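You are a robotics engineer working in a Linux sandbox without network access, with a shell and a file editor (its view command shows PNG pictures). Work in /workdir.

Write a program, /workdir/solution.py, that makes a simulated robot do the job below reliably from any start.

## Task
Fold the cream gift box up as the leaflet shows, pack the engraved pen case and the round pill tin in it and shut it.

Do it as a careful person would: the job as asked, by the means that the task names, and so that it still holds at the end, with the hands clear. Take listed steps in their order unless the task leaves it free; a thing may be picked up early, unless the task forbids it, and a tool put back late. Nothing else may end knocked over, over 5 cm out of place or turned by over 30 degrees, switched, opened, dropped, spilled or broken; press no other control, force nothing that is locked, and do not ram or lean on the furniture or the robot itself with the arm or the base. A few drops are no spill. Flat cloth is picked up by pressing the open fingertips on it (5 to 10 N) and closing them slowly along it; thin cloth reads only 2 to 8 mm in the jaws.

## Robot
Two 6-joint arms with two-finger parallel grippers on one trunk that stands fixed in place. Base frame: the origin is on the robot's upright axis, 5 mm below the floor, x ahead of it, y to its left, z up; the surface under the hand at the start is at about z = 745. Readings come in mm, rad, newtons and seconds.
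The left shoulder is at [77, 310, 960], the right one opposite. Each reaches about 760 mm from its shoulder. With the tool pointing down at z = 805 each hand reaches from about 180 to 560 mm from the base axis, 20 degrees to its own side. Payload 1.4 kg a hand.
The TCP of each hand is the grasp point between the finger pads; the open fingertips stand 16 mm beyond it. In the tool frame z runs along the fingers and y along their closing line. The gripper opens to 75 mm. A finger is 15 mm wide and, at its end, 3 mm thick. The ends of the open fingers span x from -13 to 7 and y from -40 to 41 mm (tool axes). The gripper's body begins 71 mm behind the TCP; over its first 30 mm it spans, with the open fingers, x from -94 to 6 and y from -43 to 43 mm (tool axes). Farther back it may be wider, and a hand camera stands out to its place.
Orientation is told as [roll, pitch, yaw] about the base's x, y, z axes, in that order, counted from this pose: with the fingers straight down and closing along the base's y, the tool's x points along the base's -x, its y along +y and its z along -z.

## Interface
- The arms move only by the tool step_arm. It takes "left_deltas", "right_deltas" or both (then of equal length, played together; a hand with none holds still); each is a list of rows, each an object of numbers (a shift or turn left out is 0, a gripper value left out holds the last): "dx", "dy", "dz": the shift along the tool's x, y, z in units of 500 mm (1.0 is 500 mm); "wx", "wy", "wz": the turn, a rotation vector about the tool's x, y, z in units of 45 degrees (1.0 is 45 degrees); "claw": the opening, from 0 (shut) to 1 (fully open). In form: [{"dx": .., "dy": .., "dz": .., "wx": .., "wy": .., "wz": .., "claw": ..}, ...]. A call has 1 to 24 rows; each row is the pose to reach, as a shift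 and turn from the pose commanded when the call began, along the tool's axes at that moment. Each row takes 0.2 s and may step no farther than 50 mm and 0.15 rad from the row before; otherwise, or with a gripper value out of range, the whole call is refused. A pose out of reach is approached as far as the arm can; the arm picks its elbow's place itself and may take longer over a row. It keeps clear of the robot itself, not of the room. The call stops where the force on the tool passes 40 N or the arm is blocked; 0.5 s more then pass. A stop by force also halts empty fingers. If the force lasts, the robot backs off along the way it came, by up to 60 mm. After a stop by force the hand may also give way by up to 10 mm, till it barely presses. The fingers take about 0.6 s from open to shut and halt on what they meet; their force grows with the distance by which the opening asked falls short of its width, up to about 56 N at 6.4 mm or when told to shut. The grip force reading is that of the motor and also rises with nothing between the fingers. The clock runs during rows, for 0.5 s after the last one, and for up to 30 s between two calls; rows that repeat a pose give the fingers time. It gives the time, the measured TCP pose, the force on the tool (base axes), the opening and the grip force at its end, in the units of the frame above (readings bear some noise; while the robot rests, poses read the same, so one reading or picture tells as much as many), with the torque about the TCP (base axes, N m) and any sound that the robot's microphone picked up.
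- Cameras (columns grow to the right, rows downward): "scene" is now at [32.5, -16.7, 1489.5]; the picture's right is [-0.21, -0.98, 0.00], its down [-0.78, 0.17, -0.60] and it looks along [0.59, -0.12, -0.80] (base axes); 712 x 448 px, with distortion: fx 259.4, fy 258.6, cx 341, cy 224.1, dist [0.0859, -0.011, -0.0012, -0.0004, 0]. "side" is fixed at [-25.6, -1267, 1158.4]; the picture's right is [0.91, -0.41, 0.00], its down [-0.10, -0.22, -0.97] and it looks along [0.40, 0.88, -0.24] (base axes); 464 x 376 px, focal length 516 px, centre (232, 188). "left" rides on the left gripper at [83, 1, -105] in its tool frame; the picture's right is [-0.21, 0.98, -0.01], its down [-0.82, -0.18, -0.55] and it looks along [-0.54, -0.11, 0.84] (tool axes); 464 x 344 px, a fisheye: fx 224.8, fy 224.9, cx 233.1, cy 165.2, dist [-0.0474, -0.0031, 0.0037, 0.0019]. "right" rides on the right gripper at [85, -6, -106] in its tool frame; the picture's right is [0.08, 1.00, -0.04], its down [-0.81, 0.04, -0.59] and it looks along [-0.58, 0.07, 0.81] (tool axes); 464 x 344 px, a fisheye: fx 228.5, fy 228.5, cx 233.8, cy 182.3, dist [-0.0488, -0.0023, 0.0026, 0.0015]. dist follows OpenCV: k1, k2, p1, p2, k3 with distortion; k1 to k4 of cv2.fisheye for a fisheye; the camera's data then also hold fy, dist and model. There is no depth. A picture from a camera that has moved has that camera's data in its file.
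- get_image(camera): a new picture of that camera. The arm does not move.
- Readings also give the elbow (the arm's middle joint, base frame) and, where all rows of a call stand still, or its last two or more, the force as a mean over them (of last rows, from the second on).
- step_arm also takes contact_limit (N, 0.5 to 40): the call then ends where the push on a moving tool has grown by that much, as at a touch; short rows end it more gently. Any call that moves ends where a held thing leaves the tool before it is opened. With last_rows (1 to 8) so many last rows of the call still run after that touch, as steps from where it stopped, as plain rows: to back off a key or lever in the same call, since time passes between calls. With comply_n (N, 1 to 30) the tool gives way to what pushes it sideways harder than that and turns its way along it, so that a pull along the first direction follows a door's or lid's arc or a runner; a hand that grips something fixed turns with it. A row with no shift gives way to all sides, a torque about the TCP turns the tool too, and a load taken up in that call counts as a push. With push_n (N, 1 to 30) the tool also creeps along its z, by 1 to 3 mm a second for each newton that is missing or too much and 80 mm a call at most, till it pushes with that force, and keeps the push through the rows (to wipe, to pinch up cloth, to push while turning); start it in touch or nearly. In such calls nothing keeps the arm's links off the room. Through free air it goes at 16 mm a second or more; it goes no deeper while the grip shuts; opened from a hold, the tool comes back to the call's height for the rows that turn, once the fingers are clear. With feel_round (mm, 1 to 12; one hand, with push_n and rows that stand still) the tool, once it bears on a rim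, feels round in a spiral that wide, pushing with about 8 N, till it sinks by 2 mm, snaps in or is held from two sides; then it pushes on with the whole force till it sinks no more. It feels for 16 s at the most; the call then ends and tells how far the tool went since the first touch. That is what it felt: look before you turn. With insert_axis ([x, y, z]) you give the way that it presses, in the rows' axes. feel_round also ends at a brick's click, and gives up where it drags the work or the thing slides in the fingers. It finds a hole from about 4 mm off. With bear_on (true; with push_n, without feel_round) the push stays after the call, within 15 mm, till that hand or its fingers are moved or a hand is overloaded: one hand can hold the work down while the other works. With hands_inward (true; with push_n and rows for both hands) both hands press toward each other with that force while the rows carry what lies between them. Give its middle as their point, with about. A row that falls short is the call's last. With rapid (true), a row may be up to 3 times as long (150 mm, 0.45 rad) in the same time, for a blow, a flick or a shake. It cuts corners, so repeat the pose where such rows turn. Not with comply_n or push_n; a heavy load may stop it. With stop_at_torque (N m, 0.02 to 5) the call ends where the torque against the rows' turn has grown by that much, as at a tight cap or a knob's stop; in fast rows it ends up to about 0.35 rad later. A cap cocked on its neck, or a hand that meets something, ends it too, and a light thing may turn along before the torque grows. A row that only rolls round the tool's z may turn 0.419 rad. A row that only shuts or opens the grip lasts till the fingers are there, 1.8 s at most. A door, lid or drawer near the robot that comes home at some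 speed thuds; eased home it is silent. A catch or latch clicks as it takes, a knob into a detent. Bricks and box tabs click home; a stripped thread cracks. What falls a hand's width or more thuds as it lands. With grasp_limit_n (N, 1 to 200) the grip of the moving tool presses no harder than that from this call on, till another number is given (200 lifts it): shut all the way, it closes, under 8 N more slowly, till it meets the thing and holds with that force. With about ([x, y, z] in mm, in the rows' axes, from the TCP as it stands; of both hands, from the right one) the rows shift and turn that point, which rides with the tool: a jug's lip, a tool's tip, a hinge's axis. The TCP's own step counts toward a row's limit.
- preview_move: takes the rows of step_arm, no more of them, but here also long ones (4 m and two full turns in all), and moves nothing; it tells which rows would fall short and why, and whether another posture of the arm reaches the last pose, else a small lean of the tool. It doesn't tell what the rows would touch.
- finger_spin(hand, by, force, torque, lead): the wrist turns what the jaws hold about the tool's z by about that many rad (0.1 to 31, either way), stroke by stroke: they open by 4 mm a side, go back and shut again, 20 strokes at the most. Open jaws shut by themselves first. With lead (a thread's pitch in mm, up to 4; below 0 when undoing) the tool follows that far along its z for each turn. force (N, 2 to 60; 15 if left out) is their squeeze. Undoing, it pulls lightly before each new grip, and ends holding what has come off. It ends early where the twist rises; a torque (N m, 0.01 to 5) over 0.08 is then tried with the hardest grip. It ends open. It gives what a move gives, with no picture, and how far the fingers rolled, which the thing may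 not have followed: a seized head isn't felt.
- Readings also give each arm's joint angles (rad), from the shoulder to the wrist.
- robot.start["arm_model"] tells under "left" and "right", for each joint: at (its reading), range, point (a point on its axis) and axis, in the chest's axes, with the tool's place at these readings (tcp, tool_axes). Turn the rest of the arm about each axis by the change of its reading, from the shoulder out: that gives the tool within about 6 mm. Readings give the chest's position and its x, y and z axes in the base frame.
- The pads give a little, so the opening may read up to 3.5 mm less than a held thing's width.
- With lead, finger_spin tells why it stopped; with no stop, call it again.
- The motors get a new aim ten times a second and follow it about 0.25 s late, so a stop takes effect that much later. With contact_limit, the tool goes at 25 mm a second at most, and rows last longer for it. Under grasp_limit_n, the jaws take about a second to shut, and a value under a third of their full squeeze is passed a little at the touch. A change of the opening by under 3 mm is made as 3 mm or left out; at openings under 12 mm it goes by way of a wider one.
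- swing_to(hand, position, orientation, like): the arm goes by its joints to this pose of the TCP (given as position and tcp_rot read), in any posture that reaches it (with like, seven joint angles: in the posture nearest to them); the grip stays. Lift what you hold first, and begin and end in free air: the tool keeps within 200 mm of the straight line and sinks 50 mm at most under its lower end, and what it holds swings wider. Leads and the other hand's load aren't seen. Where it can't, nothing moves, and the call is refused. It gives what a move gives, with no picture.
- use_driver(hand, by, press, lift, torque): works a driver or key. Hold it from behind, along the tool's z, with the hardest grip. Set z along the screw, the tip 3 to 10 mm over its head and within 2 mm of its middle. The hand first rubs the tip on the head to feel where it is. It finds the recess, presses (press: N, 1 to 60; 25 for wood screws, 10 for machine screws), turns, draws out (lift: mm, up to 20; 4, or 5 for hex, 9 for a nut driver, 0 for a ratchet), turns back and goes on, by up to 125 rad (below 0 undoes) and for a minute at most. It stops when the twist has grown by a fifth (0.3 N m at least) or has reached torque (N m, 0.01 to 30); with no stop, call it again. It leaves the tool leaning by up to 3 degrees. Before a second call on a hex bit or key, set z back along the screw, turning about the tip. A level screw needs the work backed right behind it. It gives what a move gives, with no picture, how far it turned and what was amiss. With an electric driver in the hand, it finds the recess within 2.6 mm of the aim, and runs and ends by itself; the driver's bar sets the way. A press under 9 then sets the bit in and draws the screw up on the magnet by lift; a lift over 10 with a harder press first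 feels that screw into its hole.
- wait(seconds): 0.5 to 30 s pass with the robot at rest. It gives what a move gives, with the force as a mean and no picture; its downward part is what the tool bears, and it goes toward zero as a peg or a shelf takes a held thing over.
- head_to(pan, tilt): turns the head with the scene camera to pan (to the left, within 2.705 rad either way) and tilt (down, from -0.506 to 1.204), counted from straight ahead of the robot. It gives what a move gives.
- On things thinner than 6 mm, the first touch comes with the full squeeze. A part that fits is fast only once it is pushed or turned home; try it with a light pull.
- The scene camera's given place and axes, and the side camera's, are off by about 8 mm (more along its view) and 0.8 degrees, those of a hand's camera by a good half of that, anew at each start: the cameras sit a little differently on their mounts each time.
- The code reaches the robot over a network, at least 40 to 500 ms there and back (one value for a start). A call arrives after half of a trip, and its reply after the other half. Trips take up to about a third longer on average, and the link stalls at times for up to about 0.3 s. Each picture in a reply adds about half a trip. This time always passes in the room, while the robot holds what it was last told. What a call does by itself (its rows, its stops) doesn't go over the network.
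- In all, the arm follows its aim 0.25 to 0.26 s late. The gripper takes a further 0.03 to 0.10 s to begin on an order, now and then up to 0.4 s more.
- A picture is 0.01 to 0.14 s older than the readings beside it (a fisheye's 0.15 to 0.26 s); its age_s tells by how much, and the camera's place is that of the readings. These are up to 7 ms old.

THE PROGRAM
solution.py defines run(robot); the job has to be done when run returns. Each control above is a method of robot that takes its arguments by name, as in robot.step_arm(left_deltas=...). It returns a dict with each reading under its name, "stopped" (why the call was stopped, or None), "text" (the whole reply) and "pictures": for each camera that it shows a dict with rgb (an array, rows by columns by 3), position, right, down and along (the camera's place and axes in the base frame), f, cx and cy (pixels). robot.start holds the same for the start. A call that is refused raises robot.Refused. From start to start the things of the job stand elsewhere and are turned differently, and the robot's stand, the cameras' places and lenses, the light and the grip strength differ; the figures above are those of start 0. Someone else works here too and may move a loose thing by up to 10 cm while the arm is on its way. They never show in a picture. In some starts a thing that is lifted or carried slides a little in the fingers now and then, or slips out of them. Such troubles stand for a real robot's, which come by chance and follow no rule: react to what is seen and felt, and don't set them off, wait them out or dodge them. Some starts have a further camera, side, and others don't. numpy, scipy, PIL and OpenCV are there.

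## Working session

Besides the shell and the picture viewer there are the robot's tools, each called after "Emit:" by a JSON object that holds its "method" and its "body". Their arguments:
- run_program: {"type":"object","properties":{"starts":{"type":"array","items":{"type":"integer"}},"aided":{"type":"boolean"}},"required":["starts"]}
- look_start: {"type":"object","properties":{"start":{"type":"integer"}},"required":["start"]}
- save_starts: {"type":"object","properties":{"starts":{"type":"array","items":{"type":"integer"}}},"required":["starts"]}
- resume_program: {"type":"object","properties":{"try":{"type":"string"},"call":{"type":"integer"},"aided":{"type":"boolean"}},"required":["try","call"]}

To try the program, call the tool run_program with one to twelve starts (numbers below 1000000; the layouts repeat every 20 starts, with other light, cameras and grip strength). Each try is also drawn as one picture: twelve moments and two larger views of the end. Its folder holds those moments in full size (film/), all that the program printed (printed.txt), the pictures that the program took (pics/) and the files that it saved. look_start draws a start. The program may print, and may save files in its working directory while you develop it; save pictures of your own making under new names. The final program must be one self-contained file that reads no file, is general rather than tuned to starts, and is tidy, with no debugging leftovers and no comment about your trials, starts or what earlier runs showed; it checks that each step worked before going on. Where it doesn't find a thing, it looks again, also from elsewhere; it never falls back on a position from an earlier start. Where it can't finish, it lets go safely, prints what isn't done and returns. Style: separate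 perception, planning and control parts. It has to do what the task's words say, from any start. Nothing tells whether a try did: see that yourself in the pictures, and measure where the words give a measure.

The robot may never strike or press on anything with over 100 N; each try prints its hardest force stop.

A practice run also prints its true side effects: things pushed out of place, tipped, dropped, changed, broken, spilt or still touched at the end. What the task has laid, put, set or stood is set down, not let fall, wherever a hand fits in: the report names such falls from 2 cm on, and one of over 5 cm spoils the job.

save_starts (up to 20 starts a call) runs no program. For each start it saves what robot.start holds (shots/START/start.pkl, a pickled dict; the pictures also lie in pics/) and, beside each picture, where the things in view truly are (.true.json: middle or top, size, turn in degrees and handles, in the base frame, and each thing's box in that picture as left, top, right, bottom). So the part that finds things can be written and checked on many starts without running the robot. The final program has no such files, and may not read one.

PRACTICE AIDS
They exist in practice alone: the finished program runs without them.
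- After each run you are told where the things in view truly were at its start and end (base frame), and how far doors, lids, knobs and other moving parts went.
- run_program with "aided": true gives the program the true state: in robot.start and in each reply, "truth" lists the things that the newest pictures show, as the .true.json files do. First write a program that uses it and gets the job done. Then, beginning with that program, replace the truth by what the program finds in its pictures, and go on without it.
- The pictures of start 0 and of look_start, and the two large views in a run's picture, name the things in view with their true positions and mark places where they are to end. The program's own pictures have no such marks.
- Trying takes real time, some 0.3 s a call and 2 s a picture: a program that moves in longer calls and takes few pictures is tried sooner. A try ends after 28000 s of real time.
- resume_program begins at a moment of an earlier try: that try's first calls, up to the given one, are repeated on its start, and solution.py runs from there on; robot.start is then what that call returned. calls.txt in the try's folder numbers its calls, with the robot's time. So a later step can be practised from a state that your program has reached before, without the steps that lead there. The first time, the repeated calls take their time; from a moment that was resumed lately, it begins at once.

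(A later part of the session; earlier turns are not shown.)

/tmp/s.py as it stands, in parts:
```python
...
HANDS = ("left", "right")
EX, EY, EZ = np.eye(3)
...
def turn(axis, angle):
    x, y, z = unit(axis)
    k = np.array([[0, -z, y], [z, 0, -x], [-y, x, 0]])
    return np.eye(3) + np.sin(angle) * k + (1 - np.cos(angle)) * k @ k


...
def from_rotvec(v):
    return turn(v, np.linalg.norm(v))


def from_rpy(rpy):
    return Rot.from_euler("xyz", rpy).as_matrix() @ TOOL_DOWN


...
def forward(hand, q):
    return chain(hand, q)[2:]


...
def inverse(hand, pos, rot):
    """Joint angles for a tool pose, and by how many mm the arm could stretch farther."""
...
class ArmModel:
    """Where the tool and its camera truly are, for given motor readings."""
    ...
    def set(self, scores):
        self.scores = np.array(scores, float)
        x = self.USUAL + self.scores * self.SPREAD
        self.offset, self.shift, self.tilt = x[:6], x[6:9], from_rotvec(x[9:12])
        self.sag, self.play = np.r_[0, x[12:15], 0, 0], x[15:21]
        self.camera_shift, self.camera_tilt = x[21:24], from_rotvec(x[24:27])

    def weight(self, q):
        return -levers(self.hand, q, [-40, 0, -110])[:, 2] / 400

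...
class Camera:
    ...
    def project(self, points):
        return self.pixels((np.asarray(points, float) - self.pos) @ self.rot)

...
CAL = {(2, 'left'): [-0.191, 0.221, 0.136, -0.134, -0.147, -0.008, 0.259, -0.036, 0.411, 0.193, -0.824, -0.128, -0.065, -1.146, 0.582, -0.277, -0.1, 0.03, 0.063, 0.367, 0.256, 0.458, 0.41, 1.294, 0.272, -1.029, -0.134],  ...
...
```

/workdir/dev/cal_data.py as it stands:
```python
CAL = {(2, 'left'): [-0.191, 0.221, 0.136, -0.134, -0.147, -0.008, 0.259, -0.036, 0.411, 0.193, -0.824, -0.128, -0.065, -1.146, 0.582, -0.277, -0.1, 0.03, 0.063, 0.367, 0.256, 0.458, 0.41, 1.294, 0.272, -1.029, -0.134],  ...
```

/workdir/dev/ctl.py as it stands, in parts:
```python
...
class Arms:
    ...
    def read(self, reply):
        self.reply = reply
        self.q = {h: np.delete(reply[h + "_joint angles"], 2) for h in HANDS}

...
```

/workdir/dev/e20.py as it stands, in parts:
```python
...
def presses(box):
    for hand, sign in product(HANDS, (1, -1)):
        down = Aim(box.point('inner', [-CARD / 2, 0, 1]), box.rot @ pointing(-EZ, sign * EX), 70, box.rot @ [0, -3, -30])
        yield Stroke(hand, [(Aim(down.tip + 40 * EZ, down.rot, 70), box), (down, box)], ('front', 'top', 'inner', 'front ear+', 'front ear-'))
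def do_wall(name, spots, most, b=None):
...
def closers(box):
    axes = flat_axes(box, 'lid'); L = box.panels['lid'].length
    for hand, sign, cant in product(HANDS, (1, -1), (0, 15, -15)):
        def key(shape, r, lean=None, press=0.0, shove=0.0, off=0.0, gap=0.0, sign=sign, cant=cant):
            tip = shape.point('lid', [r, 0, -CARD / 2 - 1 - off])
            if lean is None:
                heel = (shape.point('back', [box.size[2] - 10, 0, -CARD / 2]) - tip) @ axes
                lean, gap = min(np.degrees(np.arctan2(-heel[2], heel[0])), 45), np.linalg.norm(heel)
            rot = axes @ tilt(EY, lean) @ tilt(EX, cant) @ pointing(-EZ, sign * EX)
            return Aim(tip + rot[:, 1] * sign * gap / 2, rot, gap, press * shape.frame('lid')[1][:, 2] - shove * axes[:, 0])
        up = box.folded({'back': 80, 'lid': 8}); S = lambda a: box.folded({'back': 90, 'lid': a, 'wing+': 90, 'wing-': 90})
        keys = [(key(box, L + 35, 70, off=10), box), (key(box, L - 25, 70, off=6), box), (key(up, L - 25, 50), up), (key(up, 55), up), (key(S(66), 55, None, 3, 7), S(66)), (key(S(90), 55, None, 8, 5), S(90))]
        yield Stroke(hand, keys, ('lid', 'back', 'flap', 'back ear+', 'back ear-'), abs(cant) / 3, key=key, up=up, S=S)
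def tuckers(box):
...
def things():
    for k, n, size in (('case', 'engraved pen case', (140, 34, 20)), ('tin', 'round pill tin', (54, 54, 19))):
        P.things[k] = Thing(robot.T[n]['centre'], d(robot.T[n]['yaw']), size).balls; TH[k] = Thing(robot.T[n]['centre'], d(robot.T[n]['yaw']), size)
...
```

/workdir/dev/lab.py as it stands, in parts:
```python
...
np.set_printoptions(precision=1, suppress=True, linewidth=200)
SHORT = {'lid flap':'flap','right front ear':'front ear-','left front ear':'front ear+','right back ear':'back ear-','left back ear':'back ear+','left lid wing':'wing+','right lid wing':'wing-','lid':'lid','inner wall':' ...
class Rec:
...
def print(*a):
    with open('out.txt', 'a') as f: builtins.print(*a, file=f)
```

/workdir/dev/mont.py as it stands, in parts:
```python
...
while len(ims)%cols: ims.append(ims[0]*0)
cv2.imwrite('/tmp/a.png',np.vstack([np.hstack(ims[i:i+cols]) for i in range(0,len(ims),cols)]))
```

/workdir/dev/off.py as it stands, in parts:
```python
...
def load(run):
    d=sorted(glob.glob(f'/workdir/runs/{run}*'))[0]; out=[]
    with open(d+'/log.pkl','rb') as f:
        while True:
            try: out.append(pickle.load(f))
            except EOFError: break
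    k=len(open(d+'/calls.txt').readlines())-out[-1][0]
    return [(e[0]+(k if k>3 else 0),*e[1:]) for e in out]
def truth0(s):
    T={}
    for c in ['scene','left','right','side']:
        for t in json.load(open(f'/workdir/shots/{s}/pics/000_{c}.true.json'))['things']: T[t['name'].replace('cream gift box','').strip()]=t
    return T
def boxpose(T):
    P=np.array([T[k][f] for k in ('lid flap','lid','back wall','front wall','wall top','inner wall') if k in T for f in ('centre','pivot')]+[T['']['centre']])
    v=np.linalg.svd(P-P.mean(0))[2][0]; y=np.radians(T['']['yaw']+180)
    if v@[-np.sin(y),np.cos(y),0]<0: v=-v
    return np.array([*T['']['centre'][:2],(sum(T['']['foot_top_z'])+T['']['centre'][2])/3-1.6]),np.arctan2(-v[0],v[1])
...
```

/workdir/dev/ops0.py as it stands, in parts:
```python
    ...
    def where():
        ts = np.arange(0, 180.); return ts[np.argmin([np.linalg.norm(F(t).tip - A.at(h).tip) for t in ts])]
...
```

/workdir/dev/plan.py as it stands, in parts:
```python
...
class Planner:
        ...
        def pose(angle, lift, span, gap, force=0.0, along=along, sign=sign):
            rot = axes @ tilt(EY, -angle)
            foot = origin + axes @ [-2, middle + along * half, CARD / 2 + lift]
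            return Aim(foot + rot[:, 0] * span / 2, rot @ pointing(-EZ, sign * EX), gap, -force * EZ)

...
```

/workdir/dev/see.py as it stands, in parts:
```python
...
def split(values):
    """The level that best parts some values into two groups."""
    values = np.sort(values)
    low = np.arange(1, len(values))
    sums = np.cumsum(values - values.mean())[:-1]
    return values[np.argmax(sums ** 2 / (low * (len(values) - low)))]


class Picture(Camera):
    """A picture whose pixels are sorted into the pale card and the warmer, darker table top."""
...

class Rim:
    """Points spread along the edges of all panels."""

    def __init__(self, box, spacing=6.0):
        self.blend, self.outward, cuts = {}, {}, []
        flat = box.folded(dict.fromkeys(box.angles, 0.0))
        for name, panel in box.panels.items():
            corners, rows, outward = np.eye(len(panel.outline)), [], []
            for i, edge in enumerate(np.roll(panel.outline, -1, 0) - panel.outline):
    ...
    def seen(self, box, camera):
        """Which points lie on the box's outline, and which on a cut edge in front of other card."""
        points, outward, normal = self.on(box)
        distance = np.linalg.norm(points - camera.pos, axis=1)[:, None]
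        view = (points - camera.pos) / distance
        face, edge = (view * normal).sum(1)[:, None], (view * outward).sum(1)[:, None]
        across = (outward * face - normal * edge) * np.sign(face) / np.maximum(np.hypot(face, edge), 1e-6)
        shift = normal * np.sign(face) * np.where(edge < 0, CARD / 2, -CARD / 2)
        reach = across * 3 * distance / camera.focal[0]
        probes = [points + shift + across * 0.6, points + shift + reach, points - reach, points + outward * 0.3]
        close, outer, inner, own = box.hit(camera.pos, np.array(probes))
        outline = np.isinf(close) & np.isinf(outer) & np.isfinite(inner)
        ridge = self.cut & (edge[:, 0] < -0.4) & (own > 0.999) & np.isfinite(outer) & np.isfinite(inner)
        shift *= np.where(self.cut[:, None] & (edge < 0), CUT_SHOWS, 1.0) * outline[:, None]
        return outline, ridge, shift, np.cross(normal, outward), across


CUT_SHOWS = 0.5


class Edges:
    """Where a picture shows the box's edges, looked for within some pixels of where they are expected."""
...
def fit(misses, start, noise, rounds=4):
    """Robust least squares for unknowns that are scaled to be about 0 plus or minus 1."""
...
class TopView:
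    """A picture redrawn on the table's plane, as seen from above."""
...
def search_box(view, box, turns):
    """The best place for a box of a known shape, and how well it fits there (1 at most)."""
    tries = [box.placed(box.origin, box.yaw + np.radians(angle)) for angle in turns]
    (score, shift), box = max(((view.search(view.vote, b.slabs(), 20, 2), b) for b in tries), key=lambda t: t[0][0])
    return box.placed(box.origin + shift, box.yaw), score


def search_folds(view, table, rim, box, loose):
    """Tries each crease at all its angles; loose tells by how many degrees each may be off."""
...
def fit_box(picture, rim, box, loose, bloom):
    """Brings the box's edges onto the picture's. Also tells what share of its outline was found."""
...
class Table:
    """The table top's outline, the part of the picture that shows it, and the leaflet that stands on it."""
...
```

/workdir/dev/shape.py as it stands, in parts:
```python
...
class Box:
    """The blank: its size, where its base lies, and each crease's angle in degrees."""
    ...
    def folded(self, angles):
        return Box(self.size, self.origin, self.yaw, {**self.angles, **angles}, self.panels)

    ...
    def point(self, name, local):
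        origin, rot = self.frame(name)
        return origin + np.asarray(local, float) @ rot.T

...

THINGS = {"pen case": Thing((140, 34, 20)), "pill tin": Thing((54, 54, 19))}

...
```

View /workdir/start0/pics/000_scene.png

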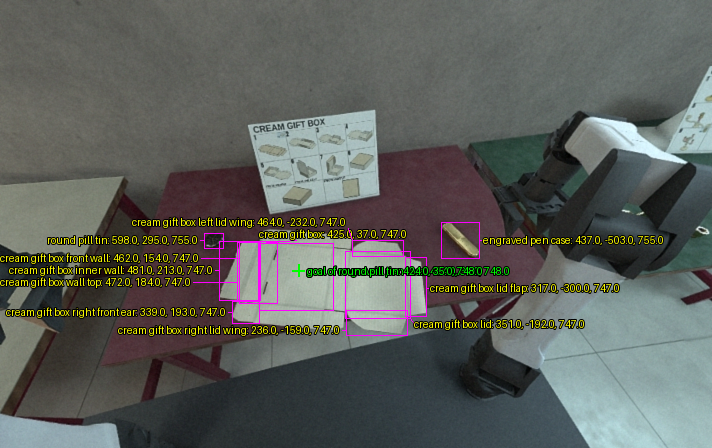

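```bash
cd /workdir; python3 - <<'P'
import re
s=open('dev/see.py').read()
s=s.replace('''class Rim:''','''class HandPicture(Picture):
    """A picture from a hand's camera, whose true place follows from the arm's model."""

    def __init__(self, pic, height, model, q, drive):
        super().__init__(pic, height)
        pos, rot = forward(model.hand, q)
        self.mount = rot.T @ (self.pos - pos), rot.T @ self.rot
        self.model, self.posture = model, (q, drive, model.weight(q))
        self.locate()

    def locate(self):
        pos, rot = self.model.pose(*self.posture)
        self.pos = pos + rot @ (self.mount[0] + self.model.camera_shift)
        self.rot = rot @ self.model.camera_tilt @ self.mount[1]


class Rim:''',1)
s+='''

def calibrate(box, scene, views):
    """Fits the blank's size and place, the head camera's place and the arms' errors to all pictures at once."""
    rim, models = Rim(box), list({view.model.hand: view.model for view in views}.values())
    spread = np.r_[[15.0, 15, 5], [30, 30, 12], 0.1, [8.0] * 3, [0.012] * 3, [0.5] * 3]
    told_pos, told_rot = scene.pos, scene.rot

    def apply(x):
        size, shift, yaw, place, tilt, bloom = np.split(x[:len(spread)] * spread, [3, 6, 7, 10, 13])
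        scene.pos, scene.rot, scene.bloom = told_pos + place, from_rotvec(tilt) @ told_rot, bloom[2]
        for model, scores in zip(models, x[len(spread):].reshape(-1, len(ArmModel.SPREAD))):
            model.set(scores)
        for view in views:
            view.locate()
            view.bloom = bloom[HANDS.index(view.model.hand)]
        return Box(box.size + size, box.origin + shift, box.yaw + yaw[0], box.angles)

    def misses(x):
        points = rim.points(apply(x))
        return np.concatenate([e.misses(points, e.picture.bloom) for e in edges])

    x = np.zeros(len(spread) + len(models) * len(ArmModel.SPREAD))
    for reach in (45, 30, 20, 12, 8, 5, 3, 2, 2):
        shape = apply(x)
        edges = [Edges(rim, shape, scene, min(reach, 8))] + [Edges(rim, shape, view, reach) for view in views]
        x = fit(misses, x, reach / 2, 1)
    return apply(x), edges
'''
open('dev/see.py','w').write(s)
P
cat > /tmp/t1.py <<'P'
exec(open('/workdir/dev/off.py').read())
import time
for s in (2,15):
    L=load(f'008_start{s}'); print(len(L[0]))
    M={h:ArmModel(h) for h in HANDS}; V={h:[] for h in HANDS}
    sent={h:(np.array(L[0][3][h+'_position']),from_rpy(L[0][3][h+'_tcp_rot'])) for h in HANDS}
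    raw=[]
    for e in L:
        n,name,kw,r=e[:4]
        if 'left_position' in r: last=r
        if name=='step_arm':
            for h in HANDS:
                if kw.get(h+'_deltas'):
                    w=kw[h+'_deltas'][-1];p0,R0=sent[h]
                    sent[h]=(p0+R0@[w.get(k,0)*500 for k in('dx','dy','dz')],R0@from_rotvec(np.array([w.get(k,0) for k in('wx','wy','wz')])*np.pi/4))
        if name=='get_image':
            h=kw['camera']
            if h=='scene': sc=r['pictures'][h]
            if h in HANDS:
                q=np.delete(last[h+'_joint angles'],2); raw.append((h,r['pictures'][h],q,np.tanh((inverse(h,*sent[h])[0]-q)/.004)))
    pickle.dump((sc,raw),open(f'/workdir/dev/raw{s}.pkl','wb'))
P
python3 /tmp/t1.py
cat > /tmp/t2.py <<'P'
exec(open('/workdir/dev/off.py').read())
import time
for s in (2,15):
  sc,raw=pickle.load(open(f'/workdir/dev/raw{s}.pkl','rb')); o,yaw=boxpose(truth0(s)); print('truth',o,np.degrees(yaw))
  for CUT_SHOWS in (0.5,1):
   for sub in (slice(0,12),slice(12,24)):
    M={h:ArmModel(h) for h in HANDS}; t=time.time()
    scene=Picture(sc,742); view=TopView(scene,742)
    box,score=search_box(view,Box((195,175,51),(400,40,742),0),range(-180,180,4))
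    views=[HandPicture(p,742,M[h],q,d) for g in HANDS for h,p,q,d in [r for r in raw if r[0]==g][sub]]
    b,E=calibrate(box,scene,views); rim=Rim(box)
    m=[e.misses(rim.points(b),e.picture.bloom) for e in E]
    print(s,CUT_SHOWS,round(score,2),b.size,b.origin,round(np.degrees(b.yaw),2),'bloom',[round(E[i].picture.bloom,2) for i in (0,1,-1)],'res',np.median(abs(m[0])).round(3),np.median(abs(np.concatenate(m[1:]))).round(3),round(time.time()-t),'s')
    print('   share',*[f'{e.share:.1f}' for e in E])
    for h in HANDS:
        M0=ArmModel(h);M0.set(CAL[s,h])
        D=np.array([b.rot.T@(M[h].pose(r[2])[0]-b.origin)-turn(EZ,yaw).T@(M0.pose(r[2])[0]-o) for r in raw if r[0]==h]); print('   ',h,D.mean(0),D.std(0))
P
python3 /tmp/t2.py
```

```text
5
5
truth [381.  112.  738.7] 11.537101375742038
2 0.5 0.82 [196.9 163.5  46.8] [376.8 116.7 739.9] 12.13 bloom [np.float64(0.03), np.float64(-0.37), np.float64(0.17)] res 0.11 0.182 11 s
   share 0.9 0.8 0.8 0.7 0.8 0.7 0.6 0.7 0.9 0.8 0.6 0.7 0.9 0.7 0.8 0.8 1.0 0.7 1.0 1.0 0.8 0.5 0.8 0.7 0.8
    left [ 0.1 -0.6 -1.5] [0.1 0.1 0.4]
    right [ 0.   0.  -0.4] [0.1 0.1 0.2]
2 0.5 0.82 [197.1 163.8  47. ] [377.3 116.7 740. ] 12.17 bloom [np.float64(0.05), np.float64(-0.25), np.float64(0.03)] res 0.101 0.185 11 s
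   share 0.9 0.9 0.7 0.9 0.7 0.9 0.3 0.8 0.7 0.8 0.9 0.9 0.8 0.8 0.8 0.9 0.6 0.6 0.7 0.8 0.6 0.9 0.7 0.7 0.8
    left [ 0.2  0.3 -1.2] [0.2 0.4 0.3]
    right [-0.1 -0.7  0.8] [0.3 0.4 0.2]
2 1 0.82 [197.  163.6  46.8] [377.2 116.7 740. ] 12.14 bloom [np.float64(0.02), np.float64(-0.39), np.float64(0.1)] res 0.11 0.179 11 s
   share 0.9 0.8 0.8 0.7 0.8 0.7 0.6 0.7 0.9 0.8 0.6 0.7 0.9 0.7 0.8 0.8 1.0 0.7 1.0 1.0 0.8 0.5 0.8 0.7 0.8
    left [ 0.1 -0.5 -1.5] [0.1 0.1 0.4]
    right [ 0.  -0.1 -0.4] [0.2 0.1 0.2]
2 1 0.82 [197.1 163.9  47. ] [377.7 116.8 740.1] 12.17 bloom [np.float64(0.03), np.float64(-0.28), np.float64(-0.01)] res 0.103 0.189 11 s
   share 0.9 0.9 0.7 0.9 0.7 0.9 0.3 0.8 0.7 0.8 0.9 0.9 0.8 0.8 0.8 0.9 0.6 0.6 0.7 0.8 0.6 0.9 0.7 0.7 0.8
    left [ 0.2  0.3 -1.5] [0.2 0.4 0.3]
    right [-0.1 -0.8  0.6] [0.3 0.4 0.2]
truth [444.  -12.  740.1] -14.835347124135025
15 0.5 0.81 [207.  191.   50.9] [436.1 -14.1 742.7] -14.9 bloom [np.float64(0.06), np.float64(-0.23), np.float64(0.22)] res 0.106 0.18 11 s
   share 1.0 0.7 0.6 0.6 0.7 0.6 0.7 1.0 0.9 0.7 0.7 0.8 0.8 1.0 1.0 0.7 0.9 0.0 0.8 0.7 0.7 0.7 0.7 0.9 0.0
    left [ 0.1 -0.1 -0.6] [0.2 0.1 0.2]
    right [ 0.4  0.7 -1.2] [0.4 0.5 0.2]
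15 0.5 0.81 [206.7 190.9  50.9] [435.5 -13.9 743.6] -14.91 bloom [np.float64(0.07), np.float64(-0.29), np.float64(0.42)] res 0.109 0.224 11 s
   share 1.0 1.0 0.1 0.7 0.8 0.5 0.9 0.7 0.5 1.0 0.6 0.9 0.6 0.9 0.6 0.8 0.9 0.7 0.9 0.7 0.9 0.6 0.8 0.6 0.7
    left [ 0.8 -0.5 -0.8] [0.3 0.2 0.3]
    right [-0.5  0.9 -0.9] [0.3 0.2 0.4]
15 1 0.81 [207.  191.1  50.9] [436.3 -14.  742.8] -14.89 bloom [np.float64(0.04), np.float64(-0.26), np.float64(0.17)] res 0.102 0.18 11 s
   share 1.0 0.7 0.6 0.6 0.7 0.6 0.7 0.9 0.8 0.7 0.7 0.8 0.8 1.0 1.0 0.7 0.9 0.0 0.8 0.7 0.7 0.7 0.7 0.9 0.0
    left [ 0.1 -0.  -0.6] [0.3 0.2 0.2]
    right [ 0.3  0.5 -1.2] [0.4 0.4 0.2]
15 1 0.81 [206.5 190.8  50.9] [435.3 -13.9 744.2] -14.9 bloom [np.float64(0.05), np.float64(-0.33), np.float64(0.38)] res 0.104 0.227 11 s
   share 1.0 1.0 0.1 0.7 0.8 0.5 0.9 0.7 0.5 1.0 0.6 0.9 0.6 0.9 0.6 0.8 0.9 0.7 0.9 0.7 0.9 0.6 0.8 0.6 0.7
    left [ 0.9 -0.5 -1.3] [0.4 0.2 0.3]
    right [-0.5  0.8 -1.1] [0.3 0.2 0.4]
```

```bash
cd /workdir; python3 - <<'P'
s=open('dev/see.py').read()
s=s.replace('''        shift *= np.where(self.cut[:, None] & (edge < 0), CUT_SHOWS, 1.0) * outline[:, None]
        return outline, ridge, shift,''','''        return outline, ridge, shift * outline[:, None],''').replace('CUT_SHOWS = 0.5\n\n\n','')
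open('dev/see.py','w').write(s)
P
cat > /tmp/t3.py <<'P'
exec(open('/workdir/dev/off.py').read())
SHORT = {'lid flap':'flap','right front ear':'front ear-','left front ear':'front ear+','right back ear':'back ear-','left back ear':'back ear+','left lid wing':'wing+','right lid wing':'wing-','lid':'lid','inner wall':'inner','wall top':'top','front wall':'front','back wall':'back','left side':'side+','right side':'side-'}
out=[]
for run in ('027','049','050','051','053','055','056','057'):
    T={}
    for e in load(run+'_start2'):
        n,name,kw,r=e[:4]
        for t in r.get('truth') or []:
            k=t['name'].replace('cream gift box','').strip(); T[SHORT.get(k,k)]=t
        if 'left_position' in r: last=r
        if name=='get_image' and kw['camera']=='scene':
            q={h:np.delete(last[h+'_joint angles'],2) for h in HANDS}
            out.append((run,n,r['pictures']['scene'],dict(T),q))
            print(len(out)-1,run,n,[round(T[k]['now']) for k in ('side+','side-','front ear+','front ear-','back ear+','back ear-','front','top','inner','back','lid','wing+','wing-','flap')],T['']['centre'],T['']['yaw'], max(abs(q[h][1]-.05) for h in HANDS)<.1)
pickle.dump(out,open('/workdir/dev/looks2.pkl','wb'))
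P
python3 /tmp/t3.py | tr -d ','
```

```text
Traceback (most recent call last):
  File "/tmp/t3.py", line 14, in <module>
    print(len(out)-1,run,n,[round(T[k]['now']) for k in ('side+','side-','front ear+','front ear-','back ear+','back ear-','front','top','inner','back','lid','wing+','wing-','flap')],T['']['centre'],T['']['yaw'], max(abs(q[h][1]-.05) for h in HANDS)<.1)
                                  ~^^^
KeyError: 'wing+'
```

```bash
cd /workdir; sed -i "s/^    T={}/    T=T if run!='027' else {SHORT.get(k,k):dict(t,now=0) for k,t in truth0(2).items()}|{'wing+':{'now':0}}/" /tmp/t3.py; python3 /tmp/t3.py | tr -d ','
```

```text
0 027 3 [0 0 0 0 0 0 0 0 0 0 0 0 0 0] [381.0 112.0 740.0] -168.0 True
1 027 12 [0 0 0 0 0 0 0 0 0 0 0 0 0 0] [390.0 77.0 740.0] -174.0 True
2 027 30 [0 0 0 0 0 0 0 0 0 0 0 0 0 0] [387.0 76.0 740.0] -174.0 True
3 049 318 [83 79 82 79 75 75 52 27 69 0 0 0 0 0] [396.0 85.0 740.0] -175.0 True
4 050 13 [0 0 0 0 0 0 0 0 0 0 0 0 0 0] [390.0 77.0 740.0] -174.0 True
5 050 35 [0 0 0 0 0 0 0 0 0 0 0 0 0 0] [387.0 76.0 740.0] -174.0 True
6 050 56 [0 0 0 0 0 0 0 0 0 0 0 0 0 0] [384.0 76.0 740.0] -174.0 True
7 050 77 [15 0 0 0 0 0 0 0 0 0 0 0 0 0] [382.0 75.0 740.0] -174.0 True
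8 050 110 [82 0 -1 0 -1 0 0 0 0 0 0 0 0 0] [383.0 76.0 740.0] -173.0 True
9 050 130 [82 14 -1 0 -1 0 0 0 0 0 0 0 0 0] [384.0 77.0 740.0] -174.0 True
10 050 163 [82 83 -1 -1 -1 -1 0 0 0 0 0 0 0 0] [389.0 81.0 740.0] -175.0 True
11 050 178 [82 83 89 -1 -1 -1 0 0 0 0 0 0 0 0] [388.0 81.0 740.0] -175.0 True
12 050 194 [82 83 89 92 -1 -1 0 0 0 0 0 0 0 0] [388.0 81.0 740.0] -175.0 True
13 050 200 [82 83 89 92 -1 -1 0 0 0 0 0 0 0 0] [378.0 67.0 740.0] -174.0 True
14 051 201 [82 83 89 92 -1 -1 0 0 0 0 0 0 0 0] [378.0 67.0 740.0] -174.0 True
15 051 211 [82 83 89 92 -1 -1 0 0 0 0 0 0 0 0] [366.0 50.0 740.0] -172.0 True
16 051 227 [82 83 89 92 89 -1 0 0 0 0 0 0 0 0] [365.0 50.0 740.0] -172.0 True
17 051 243 [82 83 89 92 89 90 0 0 0 0 0 0 0 0] [365.0 50.0 740.0] -172.0 True
18 051 263 [82 83 89 92 89 90 0 -1 8 0 0 0 0 0] [365.0 49.0 740.0] -172.0 True
19 051 283 [82 83 89 92 89 90 0 0 13 0 0 0 0 0] [365.0 48.0 740.0] -172.0 True
20 051 304 [82 83 89 92 89 90 46 -1 10 0 0 0 0 0] [366.0 50.0 740.0] -172.0 True
21 051 320 [82 83 89 92 89 90 40 46 11 0 0 0 0 0] [367.0 51.0 740.0] -172.0 True
22 053 351 [89 89 90 90 89 90 89 81 98 0 0 0 0 0] [368.0 49.0 740.0] -172.0 True
23 053 369 [89 89 90 90 89 90 89 81 98 0 0 16 0 0] [368.0 49.0 740.0] -173.0 True
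24 053 387 [89 89 90 90 89 90 89 81 98 0 0 16 4 0] [368.0 49.0 740.0] -173.0 True
25 053 405 [89 89 90 90 89 90 89 81 98 0 0 16 19 0] [368.0 49.0 740.0] -173.0 True
26 053 415 [89 89 90 90 89 90 89 81 98 0 0 16 19 0] [364.0 50.0 740.0] 180.0 True
27 053 431 [89 89 90 90 89 90 89 81 98 0 0 16 19 17] [365.0 51.0 740.0] 180.0 True
28 053 455 [89 89 90 90 89 90 89 81 98 20 -2 16 19 18] [365.0 50.0 740.0] 180.0 True
29 053 483 [89 89 90 90 89 90 89 82 98 20 0 40 19 18] [354.0 53.0 740.0] 178.0 True
30 055 482 [89 89 90 90 89 90 89 81 98 22 -1 102 19 18] [363.0 48.0 740.0] -179.0 True
31 055 506 [89 89 90 90 89 90 89 81 98 23 -1 102 101 18] [363.0 47.0 740.0] -179.0 True
32 055 527 [89 89 90 90 89 90 89 82 98 24 0 102 101 101] [363.0 47.0 740.0] -178.0 True
33 055 536 [89 89 90 90 89 90 89 82 98 24 0 102 101 101] [363.0 47.0 740.0] -178.0 True
34 055 544 [89 89 90 90 89 90 89 82 98 24 0 102 101 101] [363.0 47.0 740.0] -178.0 True
35 055 561 [89 89 90 90 90 90 90 82 98 90 88 102 101 101] [363.0 43.0 740.0] -178.0 False
36 055 573 [89 89 90 90 88 88 89 83 96 74 57 102 101 101] [363.0 43.0 740.0] -178.0 True
37 056 482 [89 89 90 90 89 90 89 81 98 21 -1 100 19 18] [365.0 49.0 740.0] -180.0 True
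38 056 506 [89 89 90 90 89 90 89 81 98 22 -1 100 91 18] [365.0 49.0 740.0] -180.0 True
39 056 535 [89 89 90 90 89 90 89 82 98 23 -1 100 91 57] [364.0 47.0 740.0] -179.0 True
40 056 544 [89 89 90 90 89 90 89 82 98 23 -1 100 91 57] [364.0 47.0 740.0] -179.0 True
41 056 552 [89 89 90 90 89 90 89 82 98 23 -1 100 91 57] [364.0 47.0 740.0] -179.0 True
42 056 570 [89 89 90 90 90 90 89 82 98 89 74 100 91 64] [361.0 57.0 740.0] -179.0 False
43 056 582 [89 89 90 90 89 89 89 82 97 80 46 100 91 61] [363.0 55.0 740.0] -179.0 True
44 057 574 [89 89 90 90 90 90 89 82 98 90 84 100 91 94] [364.0 45.0 740.0] -179.0 False
45 057 586 [89 89 90 90 90 90 89 82 98 90 92 100 91 88] [364.0 46.0 740.0] -179.0 True
```

```bash
cd /workdir; cat > /tmp/t4.py <<'P'
exec(open('/workdir/dev/off.py').read())
import time
sc,raw=pickle.load(open(f'/workdir/dev/raw2.pkl','rb'))
if not os.path.exists('/tmp/c2.pkl'):
    M={h:ArmModel(h) for h in HANDS}
    scene=Picture(sc,742); view=TopView(scene,742)
    box,score=search_box(view,Box((195,175,51),(400,40,742),0),range(-180,180,4))
    b,E=calibrate(box,scene,[HandPicture(p,742,M[h],q,d) for h,p,q,d in raw])
    pickle.dump((b.size,b.origin,b.yaw,scene.pos,scene.rot,scene.bloom),open('/tmp/c2.pkl','wb'))
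size,o,yaw,pos,rot,bloom=pickle.load(open('/tmp/c2.pkl','rb'))
b0=Box(size,o,yaw); rim=Rim(b0)
def pic(p):
    c=Picture(p,o[2]); c.pos,c.rot=pos,rot; return c
table=Table(TopView(pic(sc),o[2]),b0)
N=('side+','side-','front ear+','front ear-','back ear+','back ear-','front','top','inner','back','lid','wing+','wing-','flap')
LK=pickle.load(open('dev/looks2.pkl','rb')); prev=b0; pt={k:0 for k in N}; rng=np.random.default_rng(0); ims=[]
for i in [4,5,6,7,8,9,10,11,12,13,15,16,17,18,19,20,21,22,23,24,25,26,27,28,29,37,38,39,41,43,45]:
    run,n,p,T,q=LK[i]; c=pic(p); t0=time.time(); true={k:T[k]['now'] for k in N}
    ch=[k for k in N if abs(true[k]-pt[k])>2.5]
    guess=prev.folded({k:true[k]+rng.normal()*5 for k in ch}); loose={k:(12 if k in ch else 1.5) for k in N}
    view=TopView(c,o[2]); b,score=search_box(view,guess,range(-10,11,2))
    b,_=fit_box(c,rim,b,{},bloom)
    b=search_folds(view,table,rim,b,{k:loose[k] for k in ch})
    b,share=fit_box(c,rim,b,loose,bloom)
    print(i,f'{score:.2f} {share:.2f}',(b.origin-o)[:2]-np.subtract(T['']['centre'][:2],(381,112)),*[f"{k}:{true[k]:.0f}>{b.angles[k]:.0f}" for k in N if k in ch or abs(true[k]-b.angles[k])>3.5],f'{time.time()-t0:.1f}s')
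    prev,pt=b,true
    if i in (7,17,19,21,28,39):
        S=3; im=cv2.resize(p['rgb'][...,::-1],None,fx=S,fy=S,interpolation=cv2.INTER_CUBIC); e=Edges(rim,b,c,1.5)
        for px,ol in zip(e.pixels,e.outline): cv2.circle(im,tuple(np.round((px+.5)*S).astype(int)),1,(0,255,0) if ol else (255,0,0),-1)
        cx,cy=(c.project(b.point('base',[0,-50,0]))*S).astype(int); ims.append(im[cy-200:cy+200,cx-340:cx+340])
cv2.imwrite('/tmp/a.png',np.vstack([np.hstack(ims[i:i+2]) for i in (0,2,4)]))
P
python3 /tmp/t4.py
```

```text
4 0.96 0.97 [ 0.3 -0.4] 0.3s
5 0.96 0.97 [ 0.4 -0.3] 0.3s
6 0.95 0.97 [-0.1 -0.5] 0.3s
7 0.95 0.97 [0.4 0.2] side+:15>15 0.8s
8 0.95 0.97 [-0.1  0. ] side+:82>84 0.8s
9 0.96 0.97 [ 0.1 -0.6] side-:14>16 0.8s
10 0.95 0.98 [0.3 0. ] side-:83>79 0.8s
11 0.96 0.98 [ 0.6 -0. ] side-:83>79 front ear+:89>88 0.8s
12 0.96 0.98 [0.5 0.1] front ear-:92>91 0.8s
13 0.96 0.98 [0.6 0.4] 0.3s
15 0.95 0.97 [0.4 0.4] 0.3s
16 0.95 0.98 [0.3 0.4] back ear+:89>90 0.8s
17 0.95 0.98 [0.4 0.3] back ear-:90>92 0.7s
18 0.95 0.98 [ 0.4 -0.3] inner:8>6 0.7s
19 0.96 0.99 [0.2 0.1] inner:13>12 0.8s
20 0.95 1.00 [0.9 0.6] front:46>43 inner:10>16 1.2s
21 0.91 0.90 [-0.   0.2] front:40>41 top:46>41 inner:11>16 1.2s
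22 0.94 0.98 [1.  0.5] side+:89>91 side-:89>89 front:89>89 top:81>79 inner:98>100 2.5s
23 0.95 0.98 [1.2 0.6] wing+:16>15 0.7s
24 0.95 0.98 [0.8 0.1] wing-:4>4 0.7s
25 0.95 0.98 [0.4 0.4] wing-:19>21 0.7s
26 0.92 0.96 [ 1.1 -0.6] 0.3s
27 0.92 0.96 [ 0.2 -0.5] flap:17>16 0.7s
28 0.93 0.92 [0.5 0. ] back:20>20 0.7s
29 0.90 0.90 [1.  0.2] wing+:40>43 0.7s
37 0.92 0.91 [0.5 0.6] wing+:100>102 0.7s
38 0.92 0.91 [0.6 0.3] wing-:91>90 0.7s
39 0.93 0.99 [0.3 0.7] flap:57>60 0.7s
41 0.92 1.00 [0.3 0.6] 0.3s
43 0.60 0.19 [339.2  -6.7] back:80>86 lid:46>49 flap:61>61 1.6s
45 0.83 0.97 [0.3 1.3] side+:89>94 back:90>90 lid:92>92 flap:88>91 1.6s
```

View /tmp/a.png

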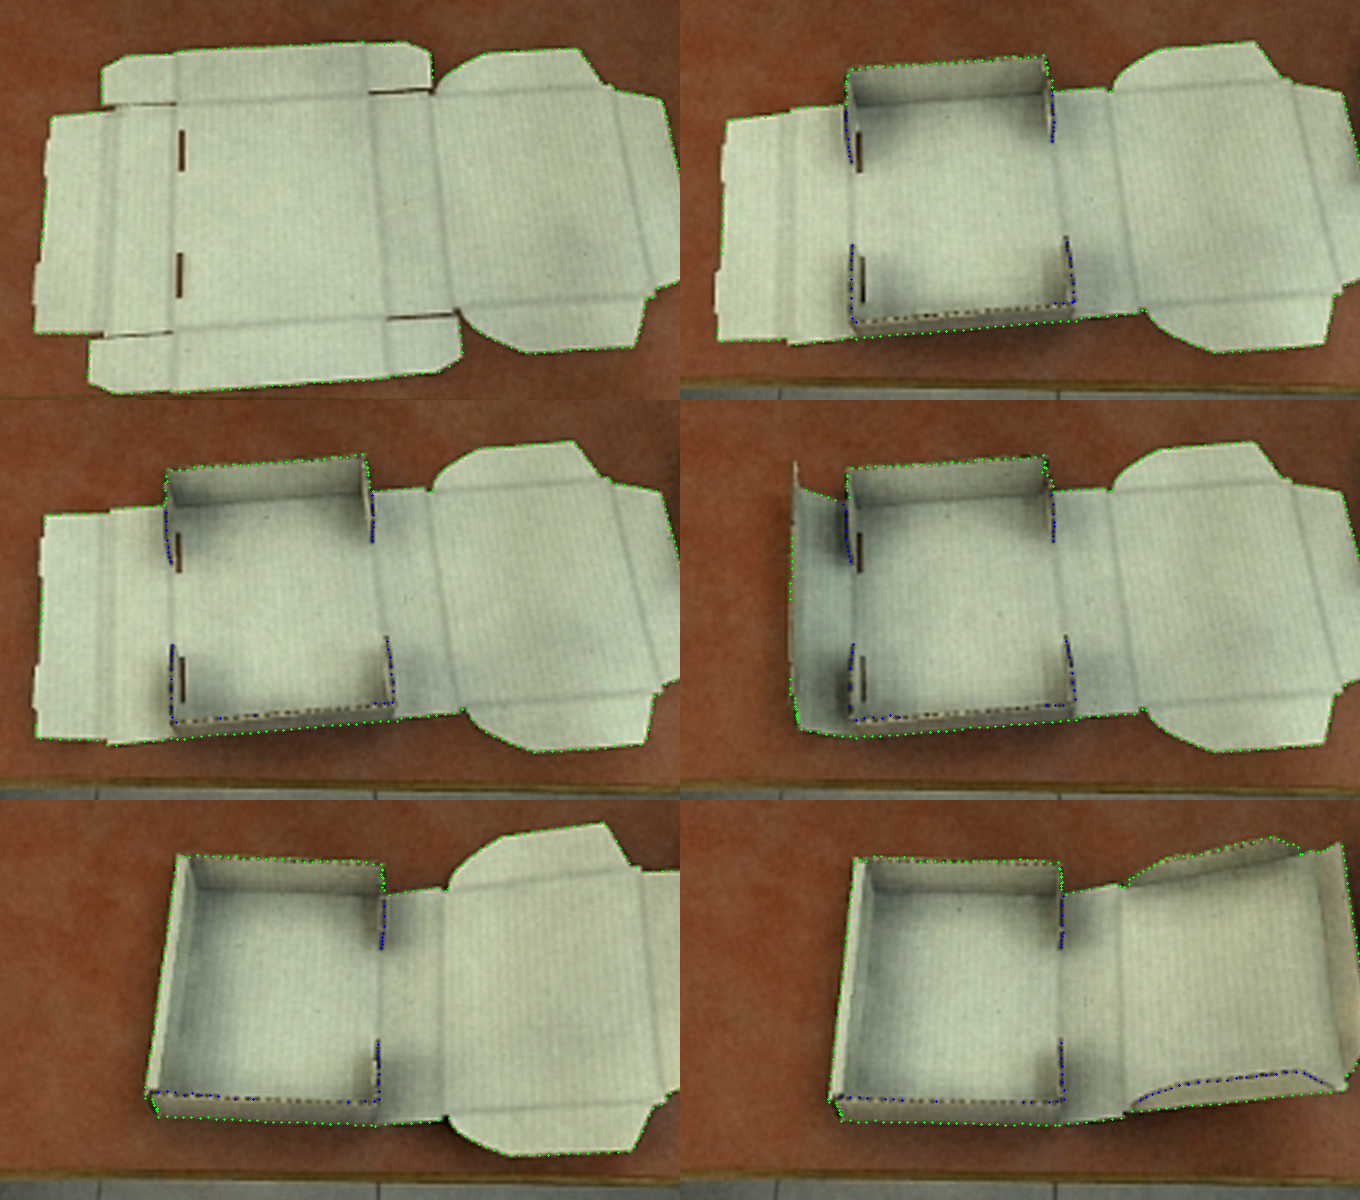

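```bash
cd /workdir; cat > /tmp/t5.py <<'P'
exec(open('/workdir/dev/off.py').read())
out={};ims=[]
for s in range(20):
    st=pickle.load(open(f'shots/{s}/start.pkl','rb')); T=truth0(s); o,yaw=boxpose(T)
    c=Picture(st['pictures']['scene'],o[2]); b0=Box((195,175,51),o,yaw); rim=Rim(b0); p0,R0=c.pos,c.rot
    b1,_=search_box(TopView(c,o[2]),b0,[0]); sh=b0.origin-b1.origin
    if np.linalg.norm(sh)>45: sh*=0
    def ap(x):
        c.pos=p0+sh+x[3:6]*[10,10,3]; c.rot=from_rotvec(x[6:9]*.012)@R0; return Box(b0.size+x[:3]*[15,15,5],o,yaw)
    x=np.zeros(9)
    for reach in (8,6,4,3,2,2):
        e=Edges(rim,ap(x),c,reach); x=fit(lambda x:e.misses(rim.points(ap(x)),0),x,reach/2,2)
    b=ap(x); v=TopView(c,o[2]); t=Table(v,b)
    it={k:(T[n]['centre'],T[n]['yaw']) for k,n in (('pen case','engraved pen case'),('pill tin','round pill tin')) if n in T}
    lf=t.leaflet; ends=np.array([lf[0]+lf[1][:,0]*lf[2][i,0] for i in (0,1)])[:,:2] if lf else None
    print(s,b.size.round(),o.round(),round(np.degrees(yaw)),'res',np.median(abs(e.misses(rim.points(b),0))).round(2),round(e.share,2),'leaf',ends.round().tolist() if lf else None,*[np.array(i[0][:2]) for i in it.values()])
    out[s]=dict(size=b.size,origin=o,yaw=yaw,table=t.outline,leaflet=lf,things=it)
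    im=np.clip(v.rgb[...,::-1]*1.2,0,255).astype(np.uint8).copy(); px=lambda P:np.round(((np.array(P)[:,:2]-v.CORNER)/2)[:,::-1]).astype(np.int32)
    cv2.polylines(im,[px(t.outline)],True,(0,255,0),2)
    if lf: cv2.polylines(im,[px(ends)],False,(255,0,0),3)
    cv2.line(im,(0,35),(760,35),(0,255,255),1)
    im=cv2.resize(im[:340][::-1,::-1],None,fx=.5,fy=.5,interpolation=cv2.INTER_AREA); cv2.putText(im,str(s),(4,18),0,.6,(0,255,255),2); ims.append(im)
pickle.dump(out,open('dev/layouts.pkl','wb'))
cv2.imwrite('/tmp/a.png',np.vstack([np.hstack(ims[i:i+4]) for i in range(0,20,4)]))
P
python3 /tmp/t5.py | sed -E 's/ +/ /g; s/\.0?([], ])/\1/g; s/\[ /[/g'
```

```text
0 [205 192 56] [425 37 745] -18 res 0.1 0.73 leaf [[678, 131], [688, -327]] [437 -503] [598 295]
1 [207 173 51] [377 -3 737] 15 res 0.08 0.7 leaf [[600, 77], [603, -109]] [360 -444] [403 318]
2 [197 164 47] [381 112 739] 12 res 0.1 0.94 leaf [[615, 129], [659, -325]] [459 -290] [393 386]
3 [188 191 56] [450 -80 744] 23 res 0.09 0.78 leaf [[650, 199], [725, -253]] [426 -457] [548 293]
4 [211 188 54] [389 -77 737] 5 res 0.09 0.82 leaf [[597, 178], [571, -273]] [273 -472] [594 244]
5 [196 179 52] [483 115 743] 2 res 0.13 0.5 leaf None [570 -352] [433 456]
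6 [178 159 49] [422 -38 738] -23 res 0.09 0.81 leaf [[712, 169], [643, -279]] [460 -385] [635 330]
7 [181 166 55] [360 168 749] -9 res 0.1 0.93 leaf [[550, 398], [593, -71]] [490 -247] [209 352]
8 [206 180 49] [479 101 731] 17 res 0.09 0.76 leaf [[738, 235], [735, 18]] [406 -266] [687 258]
9 [179 174 53] [342 102 731] -11 res 0.1 0.8 leaf [[681, 255], [481, -160]] [246 -369] [495 483]
10 [182 187 49] [330 62 736] -11 res 0.1 0.68 leaf [[614, 214], [526, -227]] [503 -383] [405 443]
11 [193 186 49] [435 -7 743] -28 res 0.09 0.85 leaf [[686, 283], [707, -181]] [516 -359] [591 289]
12 [187 184 47] [352 49 735] -28 res 0.09 0.7 leaf [[524, 235], [594, -108]] [470 -336] [461 439]
13 [180 165 53] [387 42 738] -19 res 0.09 0.85 leaf [[599, 192], [547, -103]] [414 -369] [481 361]
14 [213 197 49] [332 -74 739] -7 res 0.09 0.49 leaf [[551, 5], [540, -241]] [255 -479] [364 266]
15 [208 193 51] [444 -12 740] -15 res 0.11 0.98 leaf [[639, 101], [653, -361]] [352 -460] [488 357]
16 [193 172 51] [332 33 746] 34 res 0.1 0.64 leaf [[579, 150], [595, -94]] [336 -359] [483 320]
17 [205 168 53] [424 104 736] -156 res 0.09 0.75 leaf [[649, 233], [690, -130]] [435 -277] [569 345]
18 [199 160 53] [354 124 747] -11 res 0.11 0.82 leaf [[550, 223], [644, -219]] [241 -335] [372 451]
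19 [195 167 52] [307 -66 750] -9 res 0.12 0.51 leaf [[507, -15], [490, -469]] [408 -514] [299 316]
```

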